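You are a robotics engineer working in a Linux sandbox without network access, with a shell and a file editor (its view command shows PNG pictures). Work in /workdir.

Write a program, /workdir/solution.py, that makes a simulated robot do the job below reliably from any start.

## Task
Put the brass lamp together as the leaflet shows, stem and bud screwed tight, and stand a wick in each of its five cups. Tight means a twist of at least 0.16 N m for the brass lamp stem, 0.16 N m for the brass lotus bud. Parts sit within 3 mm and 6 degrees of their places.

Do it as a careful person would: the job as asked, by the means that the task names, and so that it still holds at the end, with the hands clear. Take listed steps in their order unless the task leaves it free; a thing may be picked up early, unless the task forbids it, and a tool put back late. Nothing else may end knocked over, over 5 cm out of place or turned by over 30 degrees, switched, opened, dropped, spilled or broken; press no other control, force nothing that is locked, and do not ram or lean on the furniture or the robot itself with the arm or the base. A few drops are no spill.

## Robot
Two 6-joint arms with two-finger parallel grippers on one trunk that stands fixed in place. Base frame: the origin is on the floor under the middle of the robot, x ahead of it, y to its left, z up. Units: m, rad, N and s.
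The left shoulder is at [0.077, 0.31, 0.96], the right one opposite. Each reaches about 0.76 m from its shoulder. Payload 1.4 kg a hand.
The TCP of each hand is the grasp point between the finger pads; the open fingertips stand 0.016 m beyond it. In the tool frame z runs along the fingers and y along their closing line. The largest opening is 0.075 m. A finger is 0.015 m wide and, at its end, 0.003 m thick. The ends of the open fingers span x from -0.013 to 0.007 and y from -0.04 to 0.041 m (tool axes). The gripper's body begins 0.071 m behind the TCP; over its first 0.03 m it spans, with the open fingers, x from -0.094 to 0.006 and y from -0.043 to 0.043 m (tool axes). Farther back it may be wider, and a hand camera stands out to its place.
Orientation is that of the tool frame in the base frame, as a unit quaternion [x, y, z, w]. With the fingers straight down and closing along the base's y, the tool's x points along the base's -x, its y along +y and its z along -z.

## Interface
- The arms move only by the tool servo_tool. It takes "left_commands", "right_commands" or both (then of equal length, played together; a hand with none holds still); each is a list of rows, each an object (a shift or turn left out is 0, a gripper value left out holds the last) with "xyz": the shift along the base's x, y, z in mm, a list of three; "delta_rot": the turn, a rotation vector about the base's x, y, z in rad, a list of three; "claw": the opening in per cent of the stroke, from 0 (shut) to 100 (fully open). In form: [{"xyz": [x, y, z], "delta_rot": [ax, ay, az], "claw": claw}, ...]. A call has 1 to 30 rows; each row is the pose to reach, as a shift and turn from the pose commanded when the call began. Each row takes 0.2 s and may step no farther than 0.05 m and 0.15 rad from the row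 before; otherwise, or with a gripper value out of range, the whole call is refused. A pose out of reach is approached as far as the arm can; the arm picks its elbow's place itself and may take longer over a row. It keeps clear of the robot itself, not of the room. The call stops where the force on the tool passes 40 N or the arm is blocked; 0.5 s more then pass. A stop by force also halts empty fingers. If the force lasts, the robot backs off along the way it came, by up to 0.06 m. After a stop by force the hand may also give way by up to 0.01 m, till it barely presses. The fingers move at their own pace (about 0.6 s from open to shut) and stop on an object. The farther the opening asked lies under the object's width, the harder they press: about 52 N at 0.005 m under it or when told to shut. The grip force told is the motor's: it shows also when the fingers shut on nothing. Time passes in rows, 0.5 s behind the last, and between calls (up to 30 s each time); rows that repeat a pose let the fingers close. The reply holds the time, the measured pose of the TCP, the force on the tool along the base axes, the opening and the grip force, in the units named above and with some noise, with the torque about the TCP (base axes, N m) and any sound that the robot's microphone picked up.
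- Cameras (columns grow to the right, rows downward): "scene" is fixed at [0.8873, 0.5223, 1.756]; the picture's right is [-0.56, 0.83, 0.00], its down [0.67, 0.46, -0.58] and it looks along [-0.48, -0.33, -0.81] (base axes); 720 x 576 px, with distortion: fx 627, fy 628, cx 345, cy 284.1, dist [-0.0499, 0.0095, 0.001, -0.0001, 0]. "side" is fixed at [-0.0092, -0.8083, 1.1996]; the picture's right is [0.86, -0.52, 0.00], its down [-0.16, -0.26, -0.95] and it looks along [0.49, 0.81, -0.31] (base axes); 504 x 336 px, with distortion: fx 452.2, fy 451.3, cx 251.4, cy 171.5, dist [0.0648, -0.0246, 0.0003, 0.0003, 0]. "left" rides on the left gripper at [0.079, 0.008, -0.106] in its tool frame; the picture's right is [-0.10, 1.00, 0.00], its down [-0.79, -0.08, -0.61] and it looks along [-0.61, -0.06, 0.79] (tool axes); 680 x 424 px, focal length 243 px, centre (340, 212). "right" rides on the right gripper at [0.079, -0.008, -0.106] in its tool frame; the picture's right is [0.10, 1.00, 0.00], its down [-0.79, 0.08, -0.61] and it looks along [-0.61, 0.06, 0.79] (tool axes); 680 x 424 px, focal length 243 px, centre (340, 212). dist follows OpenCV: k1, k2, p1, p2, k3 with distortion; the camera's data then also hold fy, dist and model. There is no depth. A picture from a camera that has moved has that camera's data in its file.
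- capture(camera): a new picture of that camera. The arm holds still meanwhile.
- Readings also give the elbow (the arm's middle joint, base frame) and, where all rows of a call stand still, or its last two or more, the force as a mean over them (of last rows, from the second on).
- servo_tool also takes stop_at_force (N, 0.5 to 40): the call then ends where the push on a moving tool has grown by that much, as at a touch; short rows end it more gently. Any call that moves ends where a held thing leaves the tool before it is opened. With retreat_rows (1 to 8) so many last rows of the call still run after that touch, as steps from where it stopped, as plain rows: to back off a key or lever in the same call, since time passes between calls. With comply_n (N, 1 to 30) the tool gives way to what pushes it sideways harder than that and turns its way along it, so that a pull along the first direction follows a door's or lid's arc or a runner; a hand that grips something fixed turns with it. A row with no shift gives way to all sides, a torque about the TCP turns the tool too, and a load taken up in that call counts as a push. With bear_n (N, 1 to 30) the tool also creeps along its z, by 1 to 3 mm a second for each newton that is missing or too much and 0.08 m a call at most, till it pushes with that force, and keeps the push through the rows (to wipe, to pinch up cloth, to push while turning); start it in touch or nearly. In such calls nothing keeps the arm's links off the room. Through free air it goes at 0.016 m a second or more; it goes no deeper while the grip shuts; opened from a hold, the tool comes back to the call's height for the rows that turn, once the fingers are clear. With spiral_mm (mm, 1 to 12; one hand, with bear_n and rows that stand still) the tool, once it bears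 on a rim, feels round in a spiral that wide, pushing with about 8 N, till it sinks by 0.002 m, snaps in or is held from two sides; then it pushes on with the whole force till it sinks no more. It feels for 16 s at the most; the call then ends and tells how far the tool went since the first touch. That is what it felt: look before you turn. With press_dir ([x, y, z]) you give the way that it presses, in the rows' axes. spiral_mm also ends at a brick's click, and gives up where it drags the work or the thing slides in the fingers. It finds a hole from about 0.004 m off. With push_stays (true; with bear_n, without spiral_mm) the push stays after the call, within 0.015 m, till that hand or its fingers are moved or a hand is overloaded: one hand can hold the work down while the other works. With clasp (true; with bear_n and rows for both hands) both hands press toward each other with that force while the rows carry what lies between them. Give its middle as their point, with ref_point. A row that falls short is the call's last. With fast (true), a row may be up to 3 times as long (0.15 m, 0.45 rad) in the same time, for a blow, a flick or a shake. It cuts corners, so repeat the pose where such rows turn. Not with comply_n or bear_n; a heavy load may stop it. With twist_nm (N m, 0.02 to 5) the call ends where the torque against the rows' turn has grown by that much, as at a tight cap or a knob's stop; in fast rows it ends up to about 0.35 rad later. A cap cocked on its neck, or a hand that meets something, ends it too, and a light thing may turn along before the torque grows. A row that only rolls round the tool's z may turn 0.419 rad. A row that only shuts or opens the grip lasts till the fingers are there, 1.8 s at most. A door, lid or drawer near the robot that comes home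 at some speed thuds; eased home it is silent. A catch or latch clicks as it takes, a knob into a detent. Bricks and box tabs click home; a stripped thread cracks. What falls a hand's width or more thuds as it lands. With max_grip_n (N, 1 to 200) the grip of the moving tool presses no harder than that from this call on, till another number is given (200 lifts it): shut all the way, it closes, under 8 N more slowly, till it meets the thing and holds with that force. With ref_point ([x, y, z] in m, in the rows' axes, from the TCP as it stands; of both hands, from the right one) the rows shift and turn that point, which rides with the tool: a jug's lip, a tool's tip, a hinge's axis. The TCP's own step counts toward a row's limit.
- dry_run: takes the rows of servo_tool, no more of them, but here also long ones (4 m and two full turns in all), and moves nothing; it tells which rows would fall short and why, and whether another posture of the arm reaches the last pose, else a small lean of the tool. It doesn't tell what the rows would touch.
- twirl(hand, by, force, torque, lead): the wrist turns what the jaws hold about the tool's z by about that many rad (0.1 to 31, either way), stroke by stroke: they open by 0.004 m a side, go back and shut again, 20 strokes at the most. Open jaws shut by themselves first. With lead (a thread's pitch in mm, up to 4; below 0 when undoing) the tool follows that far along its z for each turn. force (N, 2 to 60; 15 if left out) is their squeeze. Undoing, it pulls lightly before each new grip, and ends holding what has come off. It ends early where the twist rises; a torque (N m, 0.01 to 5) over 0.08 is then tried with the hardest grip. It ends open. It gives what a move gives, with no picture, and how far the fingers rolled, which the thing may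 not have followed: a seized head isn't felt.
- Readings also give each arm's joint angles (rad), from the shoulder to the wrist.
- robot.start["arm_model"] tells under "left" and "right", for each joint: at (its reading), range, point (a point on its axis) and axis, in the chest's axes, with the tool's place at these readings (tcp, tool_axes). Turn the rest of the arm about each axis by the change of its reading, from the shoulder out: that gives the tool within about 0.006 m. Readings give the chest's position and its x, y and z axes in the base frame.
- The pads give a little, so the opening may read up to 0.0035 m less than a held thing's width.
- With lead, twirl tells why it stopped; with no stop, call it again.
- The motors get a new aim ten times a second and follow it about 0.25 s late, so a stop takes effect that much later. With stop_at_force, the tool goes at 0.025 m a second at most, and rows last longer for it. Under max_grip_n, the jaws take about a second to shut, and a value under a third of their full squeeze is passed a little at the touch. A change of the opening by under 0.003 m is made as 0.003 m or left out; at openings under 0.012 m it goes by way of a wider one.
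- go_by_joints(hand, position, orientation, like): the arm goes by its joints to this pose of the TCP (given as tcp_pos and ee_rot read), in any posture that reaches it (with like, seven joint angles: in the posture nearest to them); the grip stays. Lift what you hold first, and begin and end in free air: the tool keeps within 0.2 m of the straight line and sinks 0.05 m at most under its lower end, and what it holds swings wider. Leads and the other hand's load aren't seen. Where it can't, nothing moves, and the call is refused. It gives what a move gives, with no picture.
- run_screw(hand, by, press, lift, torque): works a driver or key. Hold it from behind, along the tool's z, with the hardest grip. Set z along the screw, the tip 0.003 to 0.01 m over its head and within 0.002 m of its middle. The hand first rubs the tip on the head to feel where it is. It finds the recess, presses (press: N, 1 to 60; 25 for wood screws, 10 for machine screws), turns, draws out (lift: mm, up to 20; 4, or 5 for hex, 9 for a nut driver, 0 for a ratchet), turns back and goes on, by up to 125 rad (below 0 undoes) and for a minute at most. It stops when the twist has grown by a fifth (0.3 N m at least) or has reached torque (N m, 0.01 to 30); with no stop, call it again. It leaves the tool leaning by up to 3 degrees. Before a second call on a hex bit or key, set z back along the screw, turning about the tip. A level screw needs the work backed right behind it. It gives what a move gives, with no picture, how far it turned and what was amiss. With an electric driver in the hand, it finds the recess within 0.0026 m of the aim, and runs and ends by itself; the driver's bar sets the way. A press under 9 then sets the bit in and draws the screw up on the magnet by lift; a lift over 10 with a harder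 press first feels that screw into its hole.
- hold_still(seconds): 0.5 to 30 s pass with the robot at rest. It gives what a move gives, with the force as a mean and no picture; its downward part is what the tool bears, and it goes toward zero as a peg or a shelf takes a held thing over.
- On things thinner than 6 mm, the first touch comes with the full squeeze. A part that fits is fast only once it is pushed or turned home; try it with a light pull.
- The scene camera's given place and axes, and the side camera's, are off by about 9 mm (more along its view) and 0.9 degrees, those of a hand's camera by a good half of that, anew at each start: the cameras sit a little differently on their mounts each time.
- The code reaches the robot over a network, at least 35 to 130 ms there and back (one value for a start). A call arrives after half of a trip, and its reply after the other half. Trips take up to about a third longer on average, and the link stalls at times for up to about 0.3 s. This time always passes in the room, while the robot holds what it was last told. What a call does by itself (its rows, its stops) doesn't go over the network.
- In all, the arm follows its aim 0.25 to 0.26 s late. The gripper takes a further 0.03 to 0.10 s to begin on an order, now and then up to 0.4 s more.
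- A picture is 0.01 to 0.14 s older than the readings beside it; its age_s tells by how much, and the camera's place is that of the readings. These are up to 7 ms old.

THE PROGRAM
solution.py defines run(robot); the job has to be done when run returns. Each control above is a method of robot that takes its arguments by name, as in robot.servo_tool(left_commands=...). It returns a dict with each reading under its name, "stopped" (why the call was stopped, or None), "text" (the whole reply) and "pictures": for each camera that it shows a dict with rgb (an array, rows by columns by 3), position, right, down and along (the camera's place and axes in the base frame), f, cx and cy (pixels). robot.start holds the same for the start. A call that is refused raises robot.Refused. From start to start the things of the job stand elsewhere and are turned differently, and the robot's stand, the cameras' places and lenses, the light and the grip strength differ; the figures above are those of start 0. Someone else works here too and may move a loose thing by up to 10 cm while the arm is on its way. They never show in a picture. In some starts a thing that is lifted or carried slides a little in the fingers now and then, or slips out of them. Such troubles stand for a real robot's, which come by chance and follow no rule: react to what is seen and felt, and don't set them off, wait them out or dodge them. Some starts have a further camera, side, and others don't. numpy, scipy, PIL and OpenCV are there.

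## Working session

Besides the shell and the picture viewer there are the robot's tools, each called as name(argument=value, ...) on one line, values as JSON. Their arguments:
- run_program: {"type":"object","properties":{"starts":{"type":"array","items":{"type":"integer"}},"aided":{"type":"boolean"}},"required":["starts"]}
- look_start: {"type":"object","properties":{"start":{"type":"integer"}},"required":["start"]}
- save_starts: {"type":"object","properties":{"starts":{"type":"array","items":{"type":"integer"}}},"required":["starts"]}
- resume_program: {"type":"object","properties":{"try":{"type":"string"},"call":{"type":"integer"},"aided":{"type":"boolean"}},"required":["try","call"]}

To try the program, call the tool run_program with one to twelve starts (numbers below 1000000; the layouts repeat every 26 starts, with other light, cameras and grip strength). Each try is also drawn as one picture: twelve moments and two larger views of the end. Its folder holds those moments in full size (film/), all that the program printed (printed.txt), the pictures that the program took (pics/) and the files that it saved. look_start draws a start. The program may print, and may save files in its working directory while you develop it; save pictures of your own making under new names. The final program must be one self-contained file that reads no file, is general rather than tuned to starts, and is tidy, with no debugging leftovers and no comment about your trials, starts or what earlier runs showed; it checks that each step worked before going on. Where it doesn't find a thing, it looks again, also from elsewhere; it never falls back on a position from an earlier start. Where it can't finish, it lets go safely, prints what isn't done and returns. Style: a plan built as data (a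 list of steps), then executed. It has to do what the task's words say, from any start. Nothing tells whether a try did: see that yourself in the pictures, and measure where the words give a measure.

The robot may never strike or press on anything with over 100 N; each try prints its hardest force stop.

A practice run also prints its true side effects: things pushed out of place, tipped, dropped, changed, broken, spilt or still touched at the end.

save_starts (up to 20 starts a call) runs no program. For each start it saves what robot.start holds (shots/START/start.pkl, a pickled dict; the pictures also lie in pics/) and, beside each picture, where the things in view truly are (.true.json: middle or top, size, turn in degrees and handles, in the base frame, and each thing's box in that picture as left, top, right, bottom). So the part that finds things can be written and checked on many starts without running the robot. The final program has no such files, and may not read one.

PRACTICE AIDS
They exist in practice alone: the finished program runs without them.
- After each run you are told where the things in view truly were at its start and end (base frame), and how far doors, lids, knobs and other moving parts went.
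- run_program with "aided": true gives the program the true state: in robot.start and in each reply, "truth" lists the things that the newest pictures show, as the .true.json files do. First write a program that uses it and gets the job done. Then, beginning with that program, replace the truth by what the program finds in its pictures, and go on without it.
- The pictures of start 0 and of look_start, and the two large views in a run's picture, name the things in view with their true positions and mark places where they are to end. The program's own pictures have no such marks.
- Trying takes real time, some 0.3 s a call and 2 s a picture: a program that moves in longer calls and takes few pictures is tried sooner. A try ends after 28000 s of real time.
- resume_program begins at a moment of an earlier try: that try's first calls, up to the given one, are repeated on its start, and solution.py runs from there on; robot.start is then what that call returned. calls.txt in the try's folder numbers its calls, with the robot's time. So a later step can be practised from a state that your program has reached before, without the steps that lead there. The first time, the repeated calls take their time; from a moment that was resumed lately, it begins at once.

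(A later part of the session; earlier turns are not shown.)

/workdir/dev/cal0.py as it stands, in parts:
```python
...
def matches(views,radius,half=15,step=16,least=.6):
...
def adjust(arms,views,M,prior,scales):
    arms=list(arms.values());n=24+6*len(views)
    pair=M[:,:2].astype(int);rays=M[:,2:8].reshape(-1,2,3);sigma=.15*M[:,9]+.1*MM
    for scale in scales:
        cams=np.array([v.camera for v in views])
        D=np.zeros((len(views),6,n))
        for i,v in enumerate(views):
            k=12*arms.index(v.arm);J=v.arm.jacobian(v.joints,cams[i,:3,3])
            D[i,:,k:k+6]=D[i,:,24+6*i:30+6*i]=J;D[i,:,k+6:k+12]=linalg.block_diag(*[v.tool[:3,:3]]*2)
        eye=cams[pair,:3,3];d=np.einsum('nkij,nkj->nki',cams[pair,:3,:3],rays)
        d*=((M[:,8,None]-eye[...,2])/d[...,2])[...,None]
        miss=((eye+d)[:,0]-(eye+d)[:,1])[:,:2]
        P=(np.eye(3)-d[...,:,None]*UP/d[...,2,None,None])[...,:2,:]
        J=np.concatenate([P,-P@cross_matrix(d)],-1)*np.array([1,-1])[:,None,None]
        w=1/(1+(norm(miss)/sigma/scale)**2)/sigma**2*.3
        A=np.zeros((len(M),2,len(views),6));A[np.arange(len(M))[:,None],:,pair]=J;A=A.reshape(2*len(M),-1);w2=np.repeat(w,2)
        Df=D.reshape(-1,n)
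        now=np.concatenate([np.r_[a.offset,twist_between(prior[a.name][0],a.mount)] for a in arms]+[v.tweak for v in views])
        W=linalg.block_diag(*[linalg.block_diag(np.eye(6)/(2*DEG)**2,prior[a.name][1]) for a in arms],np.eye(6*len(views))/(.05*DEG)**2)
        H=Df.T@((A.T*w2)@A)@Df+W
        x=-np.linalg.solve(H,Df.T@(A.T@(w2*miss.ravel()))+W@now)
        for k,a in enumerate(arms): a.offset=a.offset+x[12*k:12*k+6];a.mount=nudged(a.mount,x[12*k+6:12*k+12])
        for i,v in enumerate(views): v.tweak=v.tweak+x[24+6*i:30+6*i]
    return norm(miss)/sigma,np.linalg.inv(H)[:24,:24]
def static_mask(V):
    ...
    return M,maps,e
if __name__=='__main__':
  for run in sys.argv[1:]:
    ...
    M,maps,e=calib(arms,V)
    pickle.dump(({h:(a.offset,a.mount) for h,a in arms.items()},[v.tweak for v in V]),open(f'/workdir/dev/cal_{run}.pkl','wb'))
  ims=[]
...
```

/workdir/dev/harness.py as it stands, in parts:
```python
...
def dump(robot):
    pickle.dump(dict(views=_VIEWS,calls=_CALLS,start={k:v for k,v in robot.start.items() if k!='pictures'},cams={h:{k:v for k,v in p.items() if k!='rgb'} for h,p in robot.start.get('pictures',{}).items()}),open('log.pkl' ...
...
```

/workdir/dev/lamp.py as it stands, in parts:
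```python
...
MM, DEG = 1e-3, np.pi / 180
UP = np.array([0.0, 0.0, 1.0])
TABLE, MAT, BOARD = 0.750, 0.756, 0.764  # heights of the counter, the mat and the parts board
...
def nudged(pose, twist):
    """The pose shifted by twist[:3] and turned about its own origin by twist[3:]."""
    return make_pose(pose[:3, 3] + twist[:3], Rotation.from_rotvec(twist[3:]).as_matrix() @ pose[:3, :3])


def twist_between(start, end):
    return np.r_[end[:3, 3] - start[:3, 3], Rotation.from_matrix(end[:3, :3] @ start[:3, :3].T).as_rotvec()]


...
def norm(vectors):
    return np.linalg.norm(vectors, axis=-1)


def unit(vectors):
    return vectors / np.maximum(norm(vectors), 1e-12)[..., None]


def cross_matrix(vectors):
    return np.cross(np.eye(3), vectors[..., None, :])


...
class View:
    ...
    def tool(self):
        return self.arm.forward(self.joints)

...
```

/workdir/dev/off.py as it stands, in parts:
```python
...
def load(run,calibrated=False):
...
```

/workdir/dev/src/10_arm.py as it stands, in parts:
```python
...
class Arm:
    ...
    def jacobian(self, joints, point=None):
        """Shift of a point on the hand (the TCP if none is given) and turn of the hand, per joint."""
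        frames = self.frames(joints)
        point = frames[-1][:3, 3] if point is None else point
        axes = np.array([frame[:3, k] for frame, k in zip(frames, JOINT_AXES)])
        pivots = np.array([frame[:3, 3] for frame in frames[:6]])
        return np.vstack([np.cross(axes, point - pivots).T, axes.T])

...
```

run_program(starts=[0,1,2,3,5,7,8,9,12,14,17,25])

```text
start 0: the program ran to its end; ended at 66 s after 46 calls; force stops 0; side effects: none; picture: runs/007_start0/film.png
truly, at the start (base frame, m): brass lamp foot middle [0.552, 0.174, 0.784], turned -66.0 degrees; brass drip dish middle [0.595, -0.01, 0.771], turned -90.0 degrees; five-cup lamp ring middle [0.555, -0.13, 0.772], turned -90.0 degrees; cotton wick middle [0.501, 0.054, 0.779], turned 169.0 degrees; cotton wick middle [0.456, 0.032, 0.779], turned 176.0 degrees; cotton wick middle [0.428, -0.196, 0.766], turned -43.0 degrees; cotton wick middle [0.455, -0.261, 0.766], turned -61.0 degrees; cotton wick middle [0.551, -0.237, 0.779], turned -89.0 degrees; brass lamp stem middle [0.625, -0.21, 0.827], turned -90.0 degrees; brass lotus bud middle [0.47, -0.123, 0.777], turned -165.0 degrees; lamp leaflet middle [0.549, 0.515, 0.883], turned -85.0 degrees; sponge middle [0.5, -0.59, 0.766]
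truly, at the end (base frame, m): brass lamp foot middle [0.552, 0.174, 0.784], turned -66.0 degrees; brass drip dish middle [0.595, -0.01, 0.771], turned -90.0 degrees; five-cup lamp ring middle [0.555, -0.13, 0.772], turned -90.0 degrees; cotton wick middle [0.501, 0.054, 0.779], turned 169.0 degrees; cotton wick middle [0.456, 0.032, 0.779], turned 176.0 degrees; cotton wick middle [0.428, -0.196, 0.766], turned -43.0 degrees; cotton wick middle [0.455, -0.261, 0.766], turned -61.0 degrees; cotton wick middle [0.551, -0.237, 0.779], turned -89.0 degrees; brass lamp stem middle [0.625, -0.21, 0.827], turned -90.0 degrees; brass lotus bud middle [0.47, -0.123, 0.777], turned -165.0 degrees; sponge middle [0.5, -0.59, 0.766]; lamp leaflet middle [0.549, 0.515, 0.883], turned -85.0 degrees
truly, parts that move: carousel switch turns from 0 (shut) to 24 (open) degrees: -0 at the start, -0 to -0 on the way, -0 at the end; lights switch turns from 0 (shut) to 24 (open) degrees: 24 at the start, 24 to 24 on the way, 24 at the end; umbrella switch turns from 0 (shut) to 24 (open) degrees: -0 at the start, -0 to -0 on the way, -0 at the end; speed dial turns from 0 (shut) to 120 (open) degrees: 60 at the start, 60 to 60 on the way, 60 at the end; swing switch turns from 0 (shut) to 24 (open) degrees: -0 at the start, -0 to -0 on the way, -0 at the end

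start 1: the program ran to its end; ended at 63 s after 46 calls; force stops 0; side effects: none; picture: runs/007_start1/film.png
truly, at the start (base frame, m): brass lamp foot middle [0.459, 0.229, 0.784], turned -135.0 degrees; brass drip dish middle [0.445, 0.04, 0.771], turned -90.0 degrees; five-cup lamp ring middle [0.406, -0.08, 0.772], turned -90.0 degrees; cotton wick middle [0.338, 0.105, 0.779], turned 17.0 degrees; cotton wick middle [0.291, 0.124, 0.766], turned 138.0 degrees; cotton wick middle [0.401, -0.219, 0.756], turned 12.0 degrees; cotton wick middle [0.362, -0.001, 0.779], turned 75.0 degrees; cotton wick middle [0.276, -0.171, 0.766], turned 171.0 degrees; brass lamp stem middle [0.475, -0.16, 0.827], turned -90.0 degrees; brass lotus bud middle [0.496, -0.1, 0.777], turned -88.0 degrees; sponge middle [0.35, -0.54, 0.766]; lamp parts board middle [0.405, -0.045, 0.762], turned -90.0 degrees; yellow sari doll middle [0.642, 0.101, 0.841], turned 90.0 degrees; speed dial middle [0.625, -0.493, 0.813], turned to 60.0 degrees (shut 0.0, open 120.0); lights switch middle [0.625, -0.426, 0.802], turned to 24.0 degrees (shut 0.0, open 24.0); carousel switch middle [0.624, -0.379, 0.802], turned to -0.0 degrees (shut 0.0, open 24.0)
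truly, at the end (base frame, m): brass lamp foot middle [0.459, 0.229, 0.784], turned -135.0 degrees; brass drip dish middle [0.445, 0.04, 0.771], turned -90.0 degrees; five-cup lamp ring middle [0.406, -0.08, 0.772], turned -90.0 degrees; cotton wick middle [0.338, 0.105, 0.779], turned 17.0 degrees; cotton wick middle [0.291, 0.124, 0.766], turned 138.0 degrees; cotton wick middle [0.401, -0.219, 0.756], turned 12.0 degrees; cotton wick middle [0.362, -0.001, 0.779], turned 75.0 degrees; cotton wick middle [0.276, -0.171, 0.766], turned 171.0 degrees; brass lamp stem middle [0.475, -0.16, 0.827], turned -90.0 degrees; brass lotus bud middle [0.496, -0.1, 0.777], turned -88.0 degrees; sponge middle [0.35, -0.54, 0.766]; speed dial middle [0.625, -0.493, 0.813], turned to 60.0 degrees (shut 0.0, open 120.0); lights switch middle [0.625, -0.426, 0.802], turned to 24.0 degrees (shut 0.0, open 24.0); carousel switch middle [0.624, -0.379, 0.802], turned to -0.0 degrees (shut 0.0, open 24.0); lamp leaflet middle [0.384, 0.595, 0.883], turned -85.0 degrees; umbrella switch middle [0.624, -0.332, 0.802], turned to -0.0 degrees (shut 0.0, open 24.0)
truly, parts that move: speed dial turns from 0 (shut) to 120 (open) degrees: 60 at the start, 60 to 60 on the way, 60 at the end; lights switch turns from 0 (shut) to 24 (open) degrees: 24 at the start, 24 to 24 on the way, 24 at the end; carousel switch turns from 0 (shut) to 24 (open) degrees: -0 at the start, -0 to -0 on the way, -0 at the end; blue-frocked doll rider turns from -70 (shut) to 70 (open) degrees: -0 at the start, -0 to -0 on the way, -0 at the end; rose-frocked doll rider turns from -70 (shut) to 70 (open) degrees: -0 at the start, -0 to -0 on the way, -0 at the end; swing switch turns from 0 (shut) to 24 (open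) degrees: -0 at the start, -0 to -0 on the way, -0 at the end; umbrella switch turns from 0 (shut) to 24 (open) degrees: -0 at the start, -0 to -0 on the way, -0 at the end

start 2: the program ran to its end; ended at 64 s after 46 calls; force stops 0; side effects: none; picture: runs/007_start2/film.png
truly, at the start (base frame, m): brass lamp foot middle [0.429, 0.253, 0.784], turned -159.0 degrees; brass drip dish middle [0.474, 0.059, 0.771], turned 9.0 degrees; five-cup lamp ring middle [0.406, -0.08, 0.772], turned -90.0 degrees; cotton wick middle [0.335, 0.121, 0.766], turned -48.0 degrees; cotton wick middle [0.438, -0.161, 0.779], turned -15.0 degrees; cotton wick middle [0.376, 0.066, 0.779], turned 57.0 degrees; cotton wick middle [0.383, -0.227, 0.756], turned 156.0 degrees; cotton wick middle [0.35, -0.209, 0.766], turned -38.0 degrees; brass lamp stem middle [0.475, -0.16, 0.827], turned -90.0 degrees; brass lotus bud middle [0.542, -0.12, 0.769], turned -10.0 degrees; sponge middle [0.35, -0.54, 0.766]; lamp parts board middle [0.405, -0.045, 0.762], turned -90.0 degrees; yellow sari doll middle [0.642, 0.101, 0.841], turned 90.0 degrees; speed dial middle [0.625, -0.493, 0.813], turned to 60.0 degrees (shut 0.0, open 120.0); lights switch middle [0.625, -0.426, 0.802], turned to 24.0 degrees (shut 0.0, open 24.0); carousel switch middle [0.624, -0.379, 0.802], turned to -0.0 degrees (shut 0.0, open 24.0)
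truly, at the end (base frame, m): brass lamp foot middle [0.429, 0.253, 0.784], turned -159.0 degrees; brass drip dish middle [0.474, 0.059, 0.771], turned 9.0 degrees; five-cup lamp ring middle [0.406, -0.08, 0.772], turned -90.0 degrees; cotton wick middle [0.335, 0.121, 0.766], turned -48.0 degrees; cotton wick middle [0.438, -0.161, 0.779], turned -15.0 degrees; cotton wick middle [0.376, 0.066, 0.779], turned 57.0 degrees; cotton wick middle [0.383, -0.227, 0.756], turned 156.0 degrees; cotton wick middle [0.35, -0.209, 0.766], turned -38.0 degrees; brass lamp stem middle [0.475, -0.16, 0.827], turned -90.0 degrees; brass lotus bud middle [0.542, -0.12, 0.769], turned -10.0 degrees; sponge middle [0.35, -0.54, 0.766]; speed dial middle [0.625, -0.493, 0.813], turned to 60.0 degrees (shut 0.0, open 120.0); lights switch middle [0.625, -0.426, 0.802], turned to 24.0 degrees (shut 0.0, open 24.0); carousel switch middle [0.624, -0.379, 0.802], turned to -0.0 degrees (shut 0.0, open 24.0); umbrella switch middle [0.624, -0.332, 0.802], turned to -0.0 degrees (shut 0.0, open 24.0); lamp leaflet middle [0.408, 0.583, 0.883], turned -88.0 degrees
truly, parts that move: speed dial turns from 0 (shut) to 120 (open) degrees: 60 at the start, 60 to 60 on the way, 60 at the end; lights switch turns from 0 (shut) to 24 (open) degrees: 24 at the start, 24 to 24 on the way, 24 at the end; carousel switch turns from 0 (shut) to 24 (open) degrees: -0 at the start, -0 to -0 on the way, -0 at the end; blue-frocked doll rider turns from -70 (shut) to 70 (open) degrees: -0 at the start, -0 to -0 on the way, -0 at the end; rose-frocked doll rider turns from -70 (shut) to 70 (open) degrees: -0 at the start, -0 to -0 on the way, -0 at the end; swing switch turns from 0 (shut) to 24 (open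) degrees: -0 at the start, -0 to -0 on the way, -0 at the end; umbrella switch turns from 0 (shut) to 24 (open) degrees: -0 at the start, -0 to -0 on the way, -0 at the end

start 3: the program ran to its end; ended at 63 s after 46 calls; force stops 0; side effects: none; picture: runs/007_start3/film.png
truly, at the start (base frame, m): brass lamp foot middle [0.436, 0.069, 0.784], turned -51.0 degrees; brass drip dish middle [0.491, -0.112, 0.771], turned -91.0 degrees; five-cup lamp ring middle [0.45, -0.232, 0.772], turned -91.0 degrees; cotton wick middle [0.403, -0.102, 0.779], turned -156.0 degrees; cotton wick middle [0.572, -0.228, 0.766], turned -173.0 degrees; cotton wick middle [0.39, -0.15, 0.779], turned 149.0 degrees; cotton wick middle [0.311, -0.112, 0.757], turned 90.0 degrees; cotton wick middle [0.365, -0.244, 0.779], turned -140.0 degrees; brass lamp stem middle [0.518, -0.313, 0.827], turned -91.0 degrees; brass lotus bud middle [0.576, -0.293, 0.765], turned -53.0 degrees; lamp parts board middle [0.45, -0.197, 0.762], turned -91.0 degrees; small potted plant middle [0.673, -0.264, 0.825], turned -90.0 degrees; swing switch middle [0.674, -0.435, 0.802], turned to -0.0 degrees (shut 0.0, open 24.0); lamp leaflet middle [0.429, 0.401, 0.883], turned -92.0 degrees; umbrella switch middle [0.674, -0.482, 0.802], turned to -0.0 degrees (shut 0.0, open 24.0)
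truly, at the end (base frame, m): brass lamp foot middle [0.436, 0.069, 0.784], turned -51.0 degrees; brass drip dish middle [0.491, -0.112, 0.771], turned -91.0 degrees; five-cup lamp ring middle [0.45, -0.232, 0.772], turned -91.0 degrees; cotton wick middle [0.403, -0.102, 0.779], turned -156.0 degrees; cotton wick middle [0.572, -0.228, 0.766], turned -173.0 degrees; cotton wick middle [0.39, -0.15, 0.779], turned 149.0 degrees; cotton wick middle [0.311, -0.112, 0.757], turned 90.0 degrees; cotton wick middle [0.365, -0.244, 0.779], turned -140.0 degrees; brass lamp stem middle [0.518, -0.313, 0.827], turned -91.0 degrees; brass lotus bud middle [0.576, -0.293, 0.765], turned -53.0 degrees; sponge middle [0.4, -0.69, 0.766]; lamp leaflet middle [0.429, 0.401, 0.883], turned -92.0 degrees; lamp parts board middle [0.45, -0.197, 0.762], turned -91.0 degrees; umbrella switch middle [0.674, -0.482, 0.802], turned to -0.0 degrees (shut 0.0, open 24.0); swing switch middle [0.674, -0.435, 0.802], turned to -0.0 degrees (shut 0.0, open 24.0); carousel switch middle [0.674, -0.529, 0.802], turned to -0.0 degrees (shut 0.0, open 24.0)
truly, parts that move: swing switch turns from 0 (shut) to 24 (open) degrees: -0 at the start, -0 to -0 on the way, -0 at the end; umbrella switch turns from 0 (shut) to 24 (open) degrees: -0 at the start, -0 to -0 on the way, -0 at the end; blue-frocked doll rider turns from -70 (shut) to 70 (open) degrees: -0 at the start, -0 to -0 on the way, -0 at the end; rose-frocked doll rider turns from -70 (shut) to 70 (open) degrees: -0 at the start, -0 to -0 on the way, -0 at the end; carousel switch turns from 0 (shut) to 24 (open) degrees: -0 at the start, -0 to -0 on the way, -0 at the end

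start 5: the program ran to its end; ended at 65 s after 46 calls; force stops 0; side effects: none; picture: runs/007_start5/film.png
truly, at the start (base frame, m): brass lamp foot middle [0.385, 0.302, 0.784], turned -128.0 degrees; brass drip dish middle [0.462, 0.134, 0.771], turned 102.0 degrees; five-cup lamp ring middle [0.409, -0.014, 0.772], turned -93.0 degrees; cotton wick middle [0.304, 0.139, 0.779], turned -101.0 degrees; cotton wick middle [0.31, 0.004, 0.779], turned -156.0 degrees; cotton wick middle [0.314, 0.078, 0.779], turned -150.0 degrees; cotton wick middle [0.502, -0.137, 0.779], turned -8.0 degrees; cotton wick middle [0.497, 0.009, 0.779], turned 44.0 degrees; brass lamp stem middle [0.474, -0.097, 0.827], turned -93.0 degrees; brass lotus bud middle [0.38, -0.118, 0.777], turned -7.0 degrees; sponge middle [0.35, -0.49, 0.766]; lamp parts board middle [0.411, 0.021, 0.762], turned -93.0 degrees; yellow sari doll middle [0.642, 0.151, 0.841], turned 90.0 degrees; speed dial middle [0.625, -0.443, 0.813], turned to 60.0 degrees (shut 0.0, open 120.0); lights switch middle [0.625, -0.376, 0.802], turned to 24.0 degrees (shut 0.0, open 24.0); carousel switch middle [0.624, -0.329, 0.802], turned to -0.0 degrees (shut 0.0, open 24.0)
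truly, at the end (base frame, m): brass lamp foot middle [0.385, 0.302, 0.784], turned -128.0 degrees; brass drip dish middle [0.462, 0.134, 0.771], turned 102.0 degrees; five-cup lamp ring middle [0.409, -0.014, 0.772], turned -93.0 degrees; cotton wick middle [0.304, 0.139, 0.779], turned -101.0 degrees; cotton wick middle [0.31, 0.004, 0.779], turned -156.0 degrees; cotton wick middle [0.314, 0.078, 0.779], turned -150.0 degrees; cotton wick middle [0.502, -0.137, 0.779], turned -8.0 degrees; cotton wick middle [0.497, 0.009, 0.779], turned 44.0 degrees; brass lamp stem middle [0.474, -0.097, 0.827], turned -93.0 degrees; brass lotus bud middle [0.38, -0.118, 0.777], turned -7.0 degrees; sponge middle [0.35, -0.49, 0.766]; speed dial middle [0.625, -0.443, 0.813], turned to 60.0 degrees (shut 0.0, open 120.0); lights switch middle [0.625, -0.376, 0.802], turned to 24.0 degrees (shut 0.0, open 24.0); carousel switch middle [0.624, -0.329, 0.802], turned to -0.0 degrees (shut 0.0, open 24.0); umbrella switch middle [0.624, -0.282, 0.802], turned to -0.0 degrees (shut 0.0, open 24.0); lamp leaflet middle [0.397, 0.632, 0.883], turned -90.0 degrees
truly, parts that move: speed dial turns from 0 (shut) to 120 (open) degrees: 60 at the start, 60 to 60 on the way, 60 at the end; lights switch turns from 0 (shut) to 24 (open) degrees: 24 at the start, 24 to 24 on the way, 24 at the end; carousel switch turns from 0 (shut) to 24 (open) degrees: -0 at the start, -0 to -0 on the way, -0 at the end; blue-frocked doll rider turns from -70 (shut) to 70 (open) degrees: -0 at the start, -0 to -0 on the way, -0 at the end; rose-frocked doll rider turns from -70 (shut) to 70 (open) degrees: -0 at the start, -0 to -0 on the way, -0 at the end; swing switch turns from 0 (shut) to 24 (open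) degrees: -0 at the start, -0 to -0 on the way, -0 at the end; umbrella switch turns from 0 (shut) to 24 (open) degrees: -0 at the start, -0 to -0 on the way, -0 at the end

start 7: the program ran to its end; ended at 66 s after 46 calls; force stops 0; side effects: none; picture: runs/007_start7/film.png
truly, at the start (base frame, m): brass lamp foot middle [0.473, 0.232, 0.784], turned -113.0 degrees; brass drip dish middle [0.48, 0.058, 0.771], turned 2.0 degrees; five-cup lamp ring middle [0.456, -0.08, 0.772], turned -90.0 degrees; cotton wick middle [0.586, 0.055, 0.764], turned -105.0 degrees; cotton wick middle [0.369, 0.124, 0.766], turned 102.0 degrees; cotton wick middle [0.378, -0.213, 0.766], turned 145.0 degrees; cotton wick middle [0.586, -0.195, 0.765], turned 99.0 degrees; cotton wick middle [0.565, -0.1, 0.779], turned -56.0 degrees; brass lamp stem middle [0.525, -0.16, 0.827], turned -90.0 degrees; brass lotus bud middle [0.473, -0.197, 0.777], turned -109.0 degrees; sponge middle [0.4, -0.54, 0.766]; lamp parts board middle [0.455, -0.045, 0.762], turned -90.0 degrees; speed dial middle [0.675, -0.493, 0.813], turned to 60.0 degrees (shut 0.0, open 120.0); lights switch middle [0.675, -0.426, 0.802], turned to 24.0 degrees (shut 0.0, open 24.0); carousel switch middle [0.674, -0.379, 0.802], turned to -0.0 degrees (shut 0.0, open 24.0)
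truly, at the end (base frame, m): brass lamp foot middle [0.473, 0.232, 0.784], turned -113.0 degrees; brass drip dish middle [0.48, 0.058, 0.771], turned 2.0 degrees; five-cup lamp ring middle [0.456, -0.08, 0.772], turned -90.0 degrees; cotton wick middle [0.586, 0.055, 0.764], turned -105.0 degrees; cotton wick middle [0.369, 0.124, 0.766], turned 102.0 degrees; cotton wick middle [0.378, -0.213, 0.766], turned 145.0 degrees; cotton wick middle [0.586, -0.195, 0.765], turned 99.0 degrees; cotton wick middle [0.565, -0.1, 0.779], turned -56.0 degrees; brass lamp stem middle [0.525, -0.16, 0.827], turned -90.0 degrees; brass lotus bud middle [0.473, -0.197, 0.777], turned -109.0 degrees; sponge middle [0.4, -0.54, 0.766]; speed dial middle [0.675, -0.493, 0.813], turned to 60.0 degrees (shut 0.0, open 120.0); lights switch middle [0.675, -0.426, 0.802], turned to 24.0 degrees (shut 0.0, open 24.0); lamp leaflet middle [0.426, 0.621, 0.883], turned -89.0 degrees; carousel switch middle [0.674, -0.379, 0.802], turned to -0.0 degrees (shut 0.0, open 24.0); umbrella switch middle [0.674, -0.332, 0.802], turned to -0.0 degrees (shut 0.0, open 24.0)
truly, parts that move: speed dial turns from 0 (shut) to 120 (open) degrees: 60 at the start, 60 to 60 on the way, 60 at the end; lights switch turns from 0 (shut) to 24 (open) degrees: 24 at the start, 24 to 24 on the way, 24 at the end; carousel switch turns from 0 (shut) to 24 (open) degrees: -0 at the start, -0 to -0 on the way, -0 at the end; rose-frocked doll rider turns from -70 (shut) to 70 (open) degrees: -0 at the start, -0 to -0 on the way, -0 at the end; blue-frocked doll rider turns from -70 (shut) to 70 (open) degrees: -0 at the start, -0 to -0 on the way, -0 at the end; swing switch turns from 0 (shut) to 24 (open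) degrees: -0 at the start, -0 to -0 on the way, -0 at the end; umbrella switch turns from 0 (shut) to 24 (open) degrees: -0 at the start, -0 to -0 on the way, -0 at the end

start 8: the program ran to its end; ended at 64 s after 46 calls; force stops 0; side effects: none; picture: runs/007_start8/film.png
truly, at the start (base frame, m): brass lamp foot middle [0.419, 0.18, 0.784], turned 116.0 degrees; brass drip dish middle [0.445, -0.01, 0.771], turned -90.0 degrees; five-cup lamp ring middle [0.405, -0.13, 0.772], turned -90.0 degrees; cotton wick middle [0.374, -0.24, 0.779], turned -162.0 degrees; cotton wick middle [0.493, -0.134, 0.779], turned -36.0 degrees; cotton wick middle [0.344, -0.02, 0.779], turned -144.0 degrees; cotton wick middle [0.525, -0.041, 0.768], turned -89.0 degrees; cotton wick middle [0.265, -0.141, 0.756], turned 91.0 degrees; brass lamp stem middle [0.475, -0.21, 0.827], turned -90.0 degrees; brass lotus bud middle [0.413, -0.226, 0.777], turned 22.0 degrees; sponge middle [0.35, -0.59, 0.766]; lamp parts board middle [0.405, -0.095, 0.762], turned -90.0 degrees; yellow sari doll middle [0.642, 0.051, 0.841], turned 90.0 degrees; lights switch middle [0.625, -0.476, 0.802], turned to 24.0 degrees (shut 0.0, open 24.0); carousel switch middle [0.624, -0.429, 0.802], turned to -0.0 degrees (shut 0.0, open 24.0); speed dial middle [0.625, -0.543, 0.813], turned to 60.0 degrees (shut 0.0, open 120.0)
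truly, at the end (base frame, m): brass lamp foot middle [0.419, 0.18, 0.784], turned 116.0 degrees; brass drip dish middle [0.445, -0.01, 0.771], turned -90.0 degrees; five-cup lamp ring middle [0.405, -0.13, 0.772], turned -90.0 degrees; cotton wick middle [0.374, -0.24, 0.779], turned -162.0 degrees; cotton wick middle [0.493, -0.134, 0.779], turned -36.0 degrees; cotton wick middle [0.344, -0.02, 0.779], turned -144.0 degrees; cotton wick middle [0.525, -0.041, 0.768], turned -89.0 degrees; cotton wick middle [0.265, -0.141, 0.756], turned 91.0 degrees; brass lamp stem middle [0.475, -0.21, 0.827], turned -90.0 degrees; brass lotus bud middle [0.413, -0.226, 0.777], turned 22.0 degrees; sponge middle [0.35, -0.59, 0.766]; lamp leaflet middle [0.396, 0.522, 0.883], turned -85.0 degrees; lights switch middle [0.625, -0.476, 0.802], turned to 24.0 degrees (shut 0.0, open 24.0); carousel switch middle [0.624, -0.429, 0.802], turned to -0.0 degrees (shut 0.0, open 24.0); speed dial middle [0.625, -0.543, 0.813], turned to 60.0 degrees (shut 0.0, open 120.0); umbrella switch middle [0.624, -0.382, 0.802], turned to -0.0 degrees (shut 0.0, open 24.0)
truly, parts that move: lights switch turns from 0 (shut) to 24 (open) degrees: 24 at the start, 24 to 24 on the way, 24 at the end; carousel switch turns from 0 (shut) to 24 (open) degrees: -0 at the start, -0 to -0 on the way, -0 at the end; speed dial turns from 0 (shut) to 120 (open) degrees: 60 at the start, 60 to 60 on the way, 60 at the end; blue-frocked doll rider turns from -70 (shut) to 70 (open) degrees: -0 at the start, -0 to -0 on the way, -0 at the end; rose-frocked doll rider turns from -70 (shut) to 70 (open) degrees: -0 at the start, -0 to -0 on the way, -0 at the end; swing switch turns from 0 (shut) to 24 (open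) degrees: -0 at the start, -0 to -0 on the way, -0 at the end; umbrella switch turns from 0 (shut) to 24 (open) degrees: -0 at the start, -0 to -0 on the way, -0 at the end

start 9: the program ran to its end; ended at 63 s after 46 calls; force stops 0; side effects: none; picture: runs/007_start9/film.png
truly, at the start (base frame, m): brass lamp foot middle [0.5, 0.096, 0.784], turned 41.0 degrees; brass drip dish middle [0.604, -0.075, 0.771], turned 176.0 degrees; five-cup lamp ring middle [0.505, -0.23, 0.772], turned -90.0 degrees; cotton wick middle [0.361, -0.21, 0.756], turned 76.0 degrees; cotton wick middle [0.379, -0.342, 0.766], turned 88.0 degrees; cotton wick middle [0.625, -0.336, 0.768], turned 74.0 degrees; cotton wick middle [0.507, -0.141, 0.779], turned 110.0 degrees; cotton wick middle [0.461, -0.107, 0.779], turned -143.0 degrees; brass lamp stem middle [0.575, -0.31, 0.827], turned -90.0 degrees; brass lotus bud middle [0.479, -0.027, 0.763], turned 102.0 degrees; sponge middle [0.45, -0.69, 0.766]; lamp parts board middle [0.505, -0.195, 0.762], turned -90.0 degrees
truly, at the end (base frame, m): brass lamp foot middle [0.5, 0.096, 0.784], turned 41.0 degrees; brass drip dish middle [0.604, -0.075, 0.771], turned 176.0 degrees; five-cup lamp ring middle [0.505, -0.23, 0.772], turned -90.0 degrees; cotton wick middle [0.361, -0.21, 0.756], turned 76.0 degrees; cotton wick middle [0.379, -0.342, 0.766], turned 88.0 degrees; cotton wick middle [0.625, -0.336, 0.768], turned 74.0 degrees; cotton wick middle [0.507, -0.141, 0.779], turned 110.0 degrees; cotton wick middle [0.461, -0.107, 0.779], turned -143.0 degrees; brass lamp stem middle [0.575, -0.31, 0.827], turned -90.0 degrees; brass lotus bud middle [0.479, -0.027, 0.763], turned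 102.0 degrees; sponge middle [0.45, -0.69, 0.766]; lamp leaflet middle [0.479, 0.429, 0.883], turned -90.0 degrees; lamp parts board middle [0.505, -0.195, 0.762], turned -90.0 degrees; umbrella switch middle [0.724, -0.482, 0.802], turned to -0.0 degrees (shut 0.0, open 24.0); swing switch middle [0.724, -0.435, 0.802], turned to -0.0 degrees (shut 0.0, open 24.0); carousel switch middle [0.724, -0.529, 0.802], turned to -0.0 degrees (shut 0.0, open 24.0)
truly, parts that move: umbrella switch turns from 0 (shut) to 24 (open) degrees: -0 at the start, -0 to -0 on the way, -0 at the end; swing switch turns from 0 (shut) to 24 (open) degrees: -0 at the start, -0 to -0 on the way, -0 at the end; carousel switch turns from 0 (shut) to 24 (open) degrees: -0 at the start, -0 to -0 on the way, -0 at the end; rose-frocked doll rider turns from -70 (shut) to 70 (open) degrees: -0 at the start, -0 to -0 on the way, -0 at the end

start 12: the program ran to its end; ended at 62 s after 46 calls; force stops 0; side effects: none; picture: runs/007_start12/film.png
truly, at the start (base frame, m): brass lamp foot middle [0.533, 0.133, 0.784], turned 172.0 degrees; brass drip dish middle [0.582, -0.044, 0.771], turned 90.0 degrees; five-cup lamp ring middle [0.48, -0.273, 0.772], turned 80.0 degrees; cotton wick middle [0.361, -0.122, 0.756], turned 74.0 degrees; cotton wick middle [0.475, -0.097, 0.779], turned 89.0 degrees; cotton wick middle [0.615, -0.265, 0.779], turned -164.0 degrees; cotton wick middle [0.377, -0.013, 0.766], turned 11.0 degrees; cotton wick middle [0.61, -0.212, 0.779], turned -3.0 degrees; brass lamp stem middle [0.575, -0.26, 0.827], turned -90.0 degrees; brass lotus bud middle [0.386, -0.253, 0.777], turned 75.0 degrees; lamp leaflet middle [0.497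, 0.454, 0.883], turned -94.0 degrees; sponge middle [0.45, -0.64, 0.766]
truly, at the end (base frame, m): brass lamp foot middle [0.533, 0.133, 0.784], turned 172.0 degrees; brass drip dish middle [0.582, -0.044, 0.771], turned 90.0 degrees; five-cup lamp ring middle [0.48, -0.273, 0.772], turned 80.0 degrees; cotton wick middle [0.361, -0.122, 0.756], turned 74.0 degrees; cotton wick middle [0.475, -0.097, 0.779], turned 89.0 degrees; cotton wick middle [0.615, -0.265, 0.779], turned -164.0 degrees; cotton wick middle [0.377, -0.013, 0.766], turned 11.0 degrees; cotton wick middle [0.61, -0.212, 0.779], turned -3.0 degrees; brass lamp stem middle [0.575, -0.26, 0.827], turned -90.0 degrees; brass lotus bud middle [0.386, -0.253, 0.777], turned 75.0 degrees; sponge middle [0.45, -0.64, 0.766]; lamp leaflet middle [0.497, 0.454, 0.883], turned -94.0 degrees; lamp parts board middle [0.505, -0.145, 0.762], turned -90.0 degrees; carousel switch middle [0.724, -0.479, 0.802], turned to -0.0 degrees (shut 0.0, open 24.0); umbrella switch middle [0.724, -0.432, 0.802], turned to -0.0 degrees (shut 0.0, open 24.0); lights switch middle [0.725, -0.526, 0.802], turned to 24.0 degrees (shut 0.0, open 24.0)
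truly, parts that move: carousel switch turns from 0 (shut) to 24 (open) degrees: -0 at the start, -0 to -0 on the way, -0 at the end; umbrella switch turns from 0 (shut) to 24 (open) degrees: -0 at the start, -0 to -0 on the way, -0 at the end; lights switch turns from 0 (shut) to 24 (open) degrees: 24 at the start, 24 to 24 on the way, 24 at the end; swing switch turns from 0 (shut) to 24 (open) degrees: -0 at the start, -0 to -0 on the way, -0 at the end; rose-frocked doll rider turns from -70 (shut) to 70 (open) degrees: -0 at the start, -0 to -0 on the way, -0 at the end

start 14: the program ran to its end; ended at 64 s after 46 calls; force stops 0; side effects: none; picture: runs/007_start14/film.png
truly, at the start (base frame, m): brass lamp foot middle [0.534, 0.289, 0.784], turned 163.0 degrees; brass drip dish middle [0.548, 0.085, 0.771], turned -88.0 degrees; five-cup lamp ring middle [0.513, -0.037, 0.772], turned -88.0 degrees; cotton wick middle [0.449, 0.085, 0.779], turned 56.0 degrees; cotton wick middle [0.451, 0.14, 0.779], turned 62.0 degrees; cotton wick middle [0.648, -0.015, 0.762], turned 97.0 degrees; cotton wick middle [0.558, 0.173, 0.766], turned -70.0 degrees; cotton wick middle [0.416, 0.068, 0.779], turned -8.0 degrees; brass lamp stem middle [0.586, -0.114, 0.827], turned -88.0 degrees; brass lotus bud middle [0.43, -0.141, 0.777], turned 45.0 degrees; sponge middle [0.45, -0.49, 0.766]; lamp parts board middle [0.511, -0.002, 0.762], turned -88.0 degrees
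truly, at the end (base frame, m): brass lamp foot middle [0.534, 0.289, 0.784], turned 163.0 degrees; brass drip dish middle [0.548, 0.085, 0.771], turned -88.0 degrees; five-cup lamp ring middle [0.513, -0.037, 0.772], turned -88.0 degrees; cotton wick middle [0.449, 0.085, 0.779], turned 56.0 degrees; cotton wick middle [0.451, 0.14, 0.779], turned 62.0 degrees; cotton wick middle [0.648, -0.015, 0.762], turned 97.0 degrees; cotton wick middle [0.558, 0.173, 0.766], turned -70.0 degrees; cotton wick middle [0.416, 0.068, 0.779], turned -8.0 degrees; brass lamp stem middle [0.586, -0.114, 0.827], turned -88.0 degrees; brass lotus bud middle [0.43, -0.141, 0.777], turned 45.0 degrees; sponge middle [0.45, -0.49, 0.766]; speed dial middle [0.725, -0.443, 0.813], turned to 60.0 degrees (shut 0.0, open 120.0); lights switch middle [0.725, -0.376, 0.802], turned to 24.0 degrees (shut 0.0, open 24.0); lamp leaflet middle [0.498, 0.63, 0.883], turned -85.0 degrees; umbrella switch middle [0.724, -0.282, 0.802], turned to -0.0 degrees (shut 0.0, open 24.0)
truly, parts that move: swing switch turns from 0 (shut) to 24 (open) degrees: -0 at the start, -0 to -0 on the way, -0 at the end; speed dial turns from 0 (shut) to 120 (open) degrees: 60 at the start, 60 to 60 on the way, 60 at the end; lights switch turns from 0 (shut) to 24 (open) degrees: 24 at the start, 24 to 24 on the way, 24 at the end; carousel switch turns from 0 (shut) to 24 (open) degrees: -0 at the start, -0 to -0 on the way, -0 at the end; umbrella switch turns from 0 (shut) to 24 (open) degrees: -0 at the start, -0 to -0 on the way, -0 at the end

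start 17: the program ran to its end; ended at 66 s after 46 calls; force stops 0; side effects: none; picture: runs/007_start17/film.png
truly, at the start (base frame, m): brass lamp foot middle [0.518, 0.326, 0.784], turned 170.0 degrees; brass drip dish middle [0.472, 0.105, 0.771], turned 175.0 degrees; five-cup lamp ring middle [0.451, -0.042, 0.772], turned -94.0 degrees; cotton wick middle [0.392, -0.189, 0.756], turned 21.0 degrees; cotton wick middle [0.312, -0.119, 0.756], turned -97.0 degrees; cotton wick middle [0.475, -0.133, 0.779], turned 35.0 degrees; cotton wick middle [0.583, -0.108, 0.763], turned -101.0 degrees; cotton wick middle [0.373, -0.027, 0.779], turned 133.0 degrees; brass lamp stem middle [0.515, -0.126, 0.827], turned -94.0 degrees; brass lotus bud middle [0.408, 0.165, 0.763], turned 62.0 degrees; sponge middle [0.4, -0.49, 0.766]; lamp parts board middle [0.453, -0.007, 0.762], turned -94.0 degrees; speed dial middle [0.675, -0.443, 0.813], turned to 60.0 degrees (shut 0.0, open 120.0); lights switch middle [0.675, -0.376, 0.802], turned to 24.0 degrees (shut 0.0, open 24.0)
truly, at the end (base frame, m): brass lamp foot middle [0.518, 0.326, 0.784], turned 170.0 degrees; brass drip dish middle [0.472, 0.105, 0.771], turned 175.0 degrees; five-cup lamp ring middle [0.451, -0.042, 0.772], turned -94.0 degrees; cotton wick middle [0.392, -0.189, 0.756], turned 21.0 degrees; cotton wick middle [0.312, -0.119, 0.756], turned -97.0 degrees; cotton wick middle [0.475, -0.133, 0.779], turned 35.0 degrees; cotton wick middle [0.583, -0.108, 0.763], turned -101.0 degrees; cotton wick middle [0.373, -0.027, 0.779], turned 133.0 degrees; brass lamp stem middle [0.515, -0.126, 0.827], turned -94.0 degrees; brass lotus bud middle [0.408, 0.165,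 0.763], turned 62.0 degrees; sponge middle [0.4, -0.49, 0.766]; speed dial middle [0.675, -0.443, 0.813], turned to 60.0 degrees (shut 0.0, open 120.0); lights switch middle [0.675, -0.376, 0.802], turned to 24.0 degrees (shut 0.0, open 24.0); carousel switch middle [0.674, -0.329, 0.802], turned to -0.0 degrees (shut 0.0, open 24.0); umbrella switch middle [0.674, -0.282, 0.802], turned to -0.0 degrees (shut 0.0, open 24.0); lamp leaflet middle [0.452, 0.654, 0.883], turned -94.0 degrees
truly, parts that move: speed dial turns from 0 (shut) to 120 (open) degrees: 60 at the start, 60 to 60 on the way, 60 at the end; lights switch turns from 0 (shut) to 24 (open) degrees: 24 at the start, 24 to 24 on the way, 24 at the end; swing switch turns from 0 (shut) to 24 (open) degrees: -0 at the start, -0 to -0 on the way, -0 at the end; rose-frocked doll rider turns from -70 (shut) to 70 (open) degrees: -0 at the start, -0 to -0 on the way, -0 at the end; umbrella switch turns from 0 (shut) to 24 (open) degrees: -0 at the start, -0 to -0 on the way, -0 at the end; carousel switch turns from 0 (shut) to 24 (open) degrees: -0 at the start, -0 to -0 on the way, -0 at the end

start 25: the program ran to its end; ended at 66 s after 46 calls; force stops 0; side effects: none; picture: runs/007_start25/film.png
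truly, at the start (base frame, m): brass lamp foot middle [0.477, 0.276, 0.784], turned -100.0 degrees; brass drip dish middle [0.43, 0.042, 0.771], turned -85.0 degrees; five-cup lamp ring middle [0.401, -0.081, 0.772], turned -85.0 degrees; cotton wick middle [0.492, -0.053, 0.779], turned -123.0 degrees; cotton wick middle [0.257, 0.0, 0.756], turned -102.0 degrees; cotton wick middle [0.332, 0.093, 0.779], turned -40.0 degrees; cotton wick middle [0.297, -0.188, 0.779], turned 73.0 degrees; cotton wick middle [0.337, -0.233, 0.756], turned -174.0 degrees; brass lamp stem middle [0.477, -0.155, 0.827], turned -85.0 degrees; brass lotus bud middle [0.303, -0.137, 0.777], turned 136.0 degrees; lamp parts board middle [0.397, -0.046, 0.762], turned -85.0 degrees; small potted plant middle [0.623, -0.114, 0.825], turned -90.0 degrees; yellow sari doll middle [0.642, 0.101, 0.841], turned 90.0 degrees; clay dancer figurine middle [0.591, 0.437, 0.823], turned 2.0 degrees; swing switch middle [0.624, -0.285, 0.802], turned to -0.0 degrees (shut 0.0, open 24.0); umbrella switch middle [0.624, -0.332, 0.802], turned to -0.0 degrees (shut 0.0, open 24.0)
truly, at the end (base frame, m): brass lamp foot middle [0.477, 0.276, 0.784], turned -100.0 degrees; brass drip dish middle [0.43, 0.042, 0.771], turned -85.0 degrees; five-cup lamp ring middle [0.401, -0.081, 0.772], turned -85.0 degrees; cotton wick middle [0.492, -0.053, 0.779], turned -123.0 degrees; cotton wick middle [0.257, 0.0, 0.756], turned -102.0 degrees; cotton wick middle [0.332, 0.093, 0.779], turned -40.0 degrees; cotton wick middle [0.297, -0.188, 0.779], turned 73.0 degrees; cotton wick middle [0.337, -0.233, 0.756], turned -174.0 degrees; brass lamp stem middle [0.477, -0.155, 0.827], turned -85.0 degrees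; brass lotus bud middle [0.303, -0.137, 0.777], turned 136.0 degrees; sponge middle [0.35, -0.54, 0.766]; speed dial middle [0.625, -0.493, 0.813], turned to 60.0 degrees (shut 0.0, open 120.0); lights switch middle [0.625, -0.426, 0.802], turned to 24.0 degrees (shut 0.0, open 24.0); carousel switch middle [0.624, -0.379, 0.802], turned to -0.0 degrees (shut 0.0, open 24.0); umbrella switch middle [0.624, -0.332, 0.802], turned to -0.0 degrees (shut 0.0, open 24.0); lamp leaflet middle [0.394, 0.618, 0.883], turned -95.0 degrees
truly, parts that move: swing switch turns from 0 (shut) to 24 (open) degrees: -0 at the start, -0 to -0 on the way, -0 at the end; umbrella switch turns from 0 (shut) to 24 (open) degrees: -0 at the start, -0 to -0 on the way, -0 at the end; blue-frocked doll rider turns from -70 (shut) to 70 (open) degrees: -0 at the start, -0 to -0 on the way, -0 at the end; rose-frocked doll rider turns from -70 (shut) to 70 (open) degrees: -0 at the start, -0 to -0 on the way, -0 at the end; speed dial turns from 0 (shut) to 120 (open) degrees: 60 at the start, 60 to 60 on the way, 60 at the end; lights switch turns from 0 (shut) to 24 (open) degrees: 24 at the start, 24 to 24 on the way, 24 at the end; carousel switch turns from 0 (shut) to 24 (open) degrees: -0 at the start, -0 to -0 on the way, -0 at the end
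```

```bash
cd /workdir && cat > dev/cal1.py <<'EOF'
from off import *
from cal0 import static_mask,matches
def sift(V):
    det=cv2.SIFT_create(2000,contrastThreshold=.02)
    for v in V:
        g=cv2.GaussianBlur(cv2.cvtColor(v.rgb,cv2.COLOR_RGB2GRAY),(0,0),.5)
        k,d=det.detectAndCompute(g,v.clear.astype(np.uint8))
        px=np.array([p.pt for p in k])-.25
        v.rays=unit(np.c_[px,np.ones(len(px))]@np.linalg.inv(v.lens).T);v.desc=np.sqrt(d/d.sum(1,keepdims=True));v.size=np.array([p.size for p in k])
    bf=cv2.BFMatcher();out=[]
    for i,a in enumerate(V):
        for j,b in enumerate(V[:i]):
            S=a.desc@b.desc.T
            best=S.argmax(1);top=S.max(1);ok=S.argmax(0)[best]==np.arange(len(best))
            S[np.arange(len(best)),best]=0
            ok&=(1-top)<.62*(1-S.max(1))
            for p in np.flatnonzero(ok): out.append([i,j,*a.rays[p],*b.rays[best[p]],0,(.25+.04*(a.size[p]+b.size[best[p]]))/243])
    return np.array(out)
def adjust(arms,views,M,F,prior,scales,tw=.05):
    arms=list(arms.values());n=24+6*len(views)
    for scale in scales:
        cams=np.array([v.camera for v in views])
        D=np.zeros((len(views),6,n))
        for i,v in enumerate(views):
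            k=12*arms.index(v.arm);J=v.arm.jacobian(v.joints,cams[i,:3,3])
            D[i,:,k:k+6]=D[i,:,24+6*i:30+6*i]=J;D[i,:,k+6:k+12]=linalg.block_diag(*[v.tool[:3,:3]]*2)
        Df=D.reshape(-1,n);S=0;g=0;es=[]
        for X in(M,F):
            if len(X)==0: es.append(np.zeros(0));continue
            pair=X[:,:2].astype(int);rays=X[:,2:8].reshape(-1,2,3)
            eye=cams[pair,:3,3];d=np.einsum('nkij,nkj->nki',cams[pair,:3,:3],rays)
            if X is M:
                sigma=.15*M[:,9]+.1*MM
                d*=((M[:,8,None]-eye[...,2])/d[...,2])[...,None]
                miss=((eye+d)[:,0]-(eye+d)[:,1])[:,:2]
                P=(np.eye(3)-d[...,:,None]*UP/d[...,2,None,None])[...,:2,:]
                J=np.concatenate([P,-P@cross_matrix(d)],-1)*np.array([1,-1])[:,None,None]
            else:
                B=eye[:,1]-eye[:,0];N=np.cross(d[:,0],d[:,1]);c=np.cross(B[:,None],d)
                sigma=X[:,9]*np.sqrt((c**2).sum((1,2)))*.7
                miss=(B*N).sum(1)[:,None]
                J=np.stack([np.c_[-N,-np.cross(d[:,0],c[:,1])],np.c_[N,np.cross(d[:,1],c[:,0])]],1)[:,:,None]
            e=norm(miss)/sigma;es.append(e)
            w=1/(1+(e/scale)**2)**(1 if scale>3 else 2)/sigma**2*.3
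            A=np.zeros((len(X),miss.shape[1],len(views),6));A[np.arange(len(X))[:,None],:,pair]=J;A=A.reshape(miss.size,-1);w2=np.repeat(w,miss.shape[1])
            S=S+(A.T*w2)@A;g=g+A.T@(w2*miss.ravel())
        now=np.concatenate([np.r_[a.offset,twist_between(prior[a.name][0],a.mount)] for a in arms]+[v.tweak for v in views])
        W=linalg.block_diag(*[linalg.block_diag(np.eye(6)/(2*DEG)**2,prior[a.name][1]) for a in arms],np.eye(6*len(views))/(tw*DEG)**2)
        H=Df.T@S@Df+W
        x=-np.linalg.solve(H,Df.T@g+W@now)
        for k,a in enumerate(arms): a.offset=a.offset+x[12*k:12*k+6];a.mount=nudged(a.mount,x[12*k+6:12*k+12])
        for i,v in enumerate(views): v.tweak=v.tweak+x[24+6*i:30+6*i]
    return es,np.linalg.inv(H)[:24,:24],(S,g)
def calib(arms,V,verbose=True,prior=None):
    prior=prior or {h:(a.mount.copy(),np.diag(1/np.r_[[4*MM]*3,[.4*DEG]*3]**2)) for h,a in arms.items()}
    t=time.time();F=sift(V);t1=time.time()-t;sd=np.array([v.arm.side for v in V])
    es,C,_=adjust(arms,V,[],F,prior,np.geomspace(60,2.5,20))
    msg='sift %d inl %d cross %d med %.2f t %.1f |'%(len(F),(es[1]<2).sum(),((es[1]<2)&(sd[F[:,:2].astype(int)].sum(1)==0)).sum(),np.median(es[1]),t1)
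    for rad,least,sc in((12,.6,np.geomspace(10,2.5,6)),(3,.6,[2.5]*4)):
        M,maps=matches(V,rad,least=least)
        es,C,Sg=adjust(arms,V,M,F,prior,sc);e=es[0]
        msg+=' plane %d inl %d cross %d mat %d med %.2f|'%(len(M),(e<2).sum(),((e<2)&(sd[M[:,:2].astype(int)].sum(1)==0)).sum(),((e<2)&(M[:,8]==MAT)).sum(),np.median(e))
    if verbose:
        print(msg)
        for k,(h,a) in enumerate(arms.items()):
            m=twist_between(prior[h][0],a.mount);s=np.sqrt(np.diag(C))[12*k:12*k+12]
            print('  ',h[0],(a.offset/DEG).round(2),(m[:3]/MM).round(1),(m[3:]/DEG).round(2),'sd',(s[2:4]/DEG).round(2),(s[6:9]/MM).round(1))
        print('   tweak',(np.array([v.tweak for v in V]).std(0)/DEG).round(3))
    return M,F,maps,es,Sg
if __name__=='__main__':
  for run in sys.argv[1:]:
    L,arms,V=load(run);V=V[:17];static_mask(V);print(run,end=' ')
    M,F,maps,es,Sg=calib(arms,V)
    pickle.dump(({h:(a.offset,a.mount) for h,a in arms.items()},[v.tweak for v in V],M,F,Sg),open(f'/workdir/dev/cal_{run}.pkl','wb'))
EOF
cd dev && python3 cal1.py 006_start4 006_start6 $(cd ../runs; ls -d 007*)
```

```text
006_start4 sift 3877 inl 393 cross 45 med 24.93 t 2.0 | plane 201 inl 28 cross 0 mat 0 med 4.97| plane 111 inl 0 cross 0 mat 0 med 9.69|
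   l [-11.27  30.21  -4.51 -19.81   7.08   4.03] [-139.     5.2 -218.8] [-0.33  4.16 -0.17] sd [0.54 0.38] [0.4 0.2 0.8]
   r [-13.81  -8.06  12.28  -5.47   2.78  -0.39] [-21.8 -11.5 -29.4] [0.3  1.36 0.26] sd [0.36 0.35] [0.4 0.7 0.9]
   tweak [1.035 0.752 0.435 0.127 0.341 0.05 ]
006_start6 sift 4855 inl 554 cross 130 med 27.05 t 2.5 | plane 53 inl 0 cross 0 mat 0 med 22.14| plane 3 inl 0 cross 0 mat 0 med 7.10|
   l [-11.5   19.89  -9.82 -10.95   8.83   2.1 ] [-138.7    5.2 -214.2] [ 2.21  7.93 -0.2 ] sd [0.46 0.39] [0.3 0.2 0.8]
   r [-11.97  -7.14  -3.49  10.39  -0.82   0.92] [-41.   -0.1 -64.2] [0.57 0.59 0.09] sd [0.4  0.36] [0.4 0.6 0.9]
   tweak [1.031 0.692 0.359 0.106 0.349 0.074]
007_start0 sift 4833 inl 1161 cross 332 med 11.78 t 2.3 | plane 341 inl 21 cross 11 mat 0 med 7.21| plane 129 inl 12 cross 8 mat 0 med 7.04|
   l [-6.   -0.88 -2.34  2.05 -0.77 -1.12] [ 2.3 10.6 14.8] [-0.34 -0.87 -0.27] sd [0.44 0.43] [0.5 0.9 1.8]
   r [ -1.05 -11.02 -33.46  41.23   0.04   1.96] [-10.   16.3 208.2] [ 1.5   0.25 -0.26] sd [0.3  0.26] [0.3 0.9 1. ]
   tweak [0.15  0.249 0.242 0.258 0.1   0.072]
007_start1 sift 3964 inl 622 cross 153 med 18.82 t 2.6 | plane 534 inl 36 cross 0 mat 0 med 9.88| plane 248 inl 32 cross 0 mat 0 med 6.09|
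   l [-5.17  1.05  1.   -1.26 -1.15  1.46] [3.  7.2 8.4] [ 0.87 -0.91 -0.09] sd [0.5  0.49] [0.6 0.9 1.9]
   r [ -4.33 -11.02 -12.92  25.27  -1.5    1.55] [  1.8  28.7 173.6] [-0.93 -2.37 -0.56] sd [0.37 0.28] [0.3 0.9 1.3]
   tweak [0.117 0.198 0.228 0.211 0.114 0.059]
007_start12 Traceback (most recent call last):
  File "/workdir/dev/cal1.py", line 73, in <module>
    M,F,maps,es,Sg=calib(arms,V)
                   ~~~~~^^^^^^^^
  File "/workdir/dev/cal1.py", line 62, in calib
    msg+=' plane %d inl %d cross %d mat %d med %.2f|'%(len(M),(e<2).sum(),((e<2)&(sd[M[:,:2].astype(int)].sum(1)==0)).sum(),((e<2)&(M[:,8]==MAT)).sum(),np.median(e))
                                                                                     ~^^^^^^
IndexError: too many indices for array: array is 1-dimensional, but 2 were indexed
```

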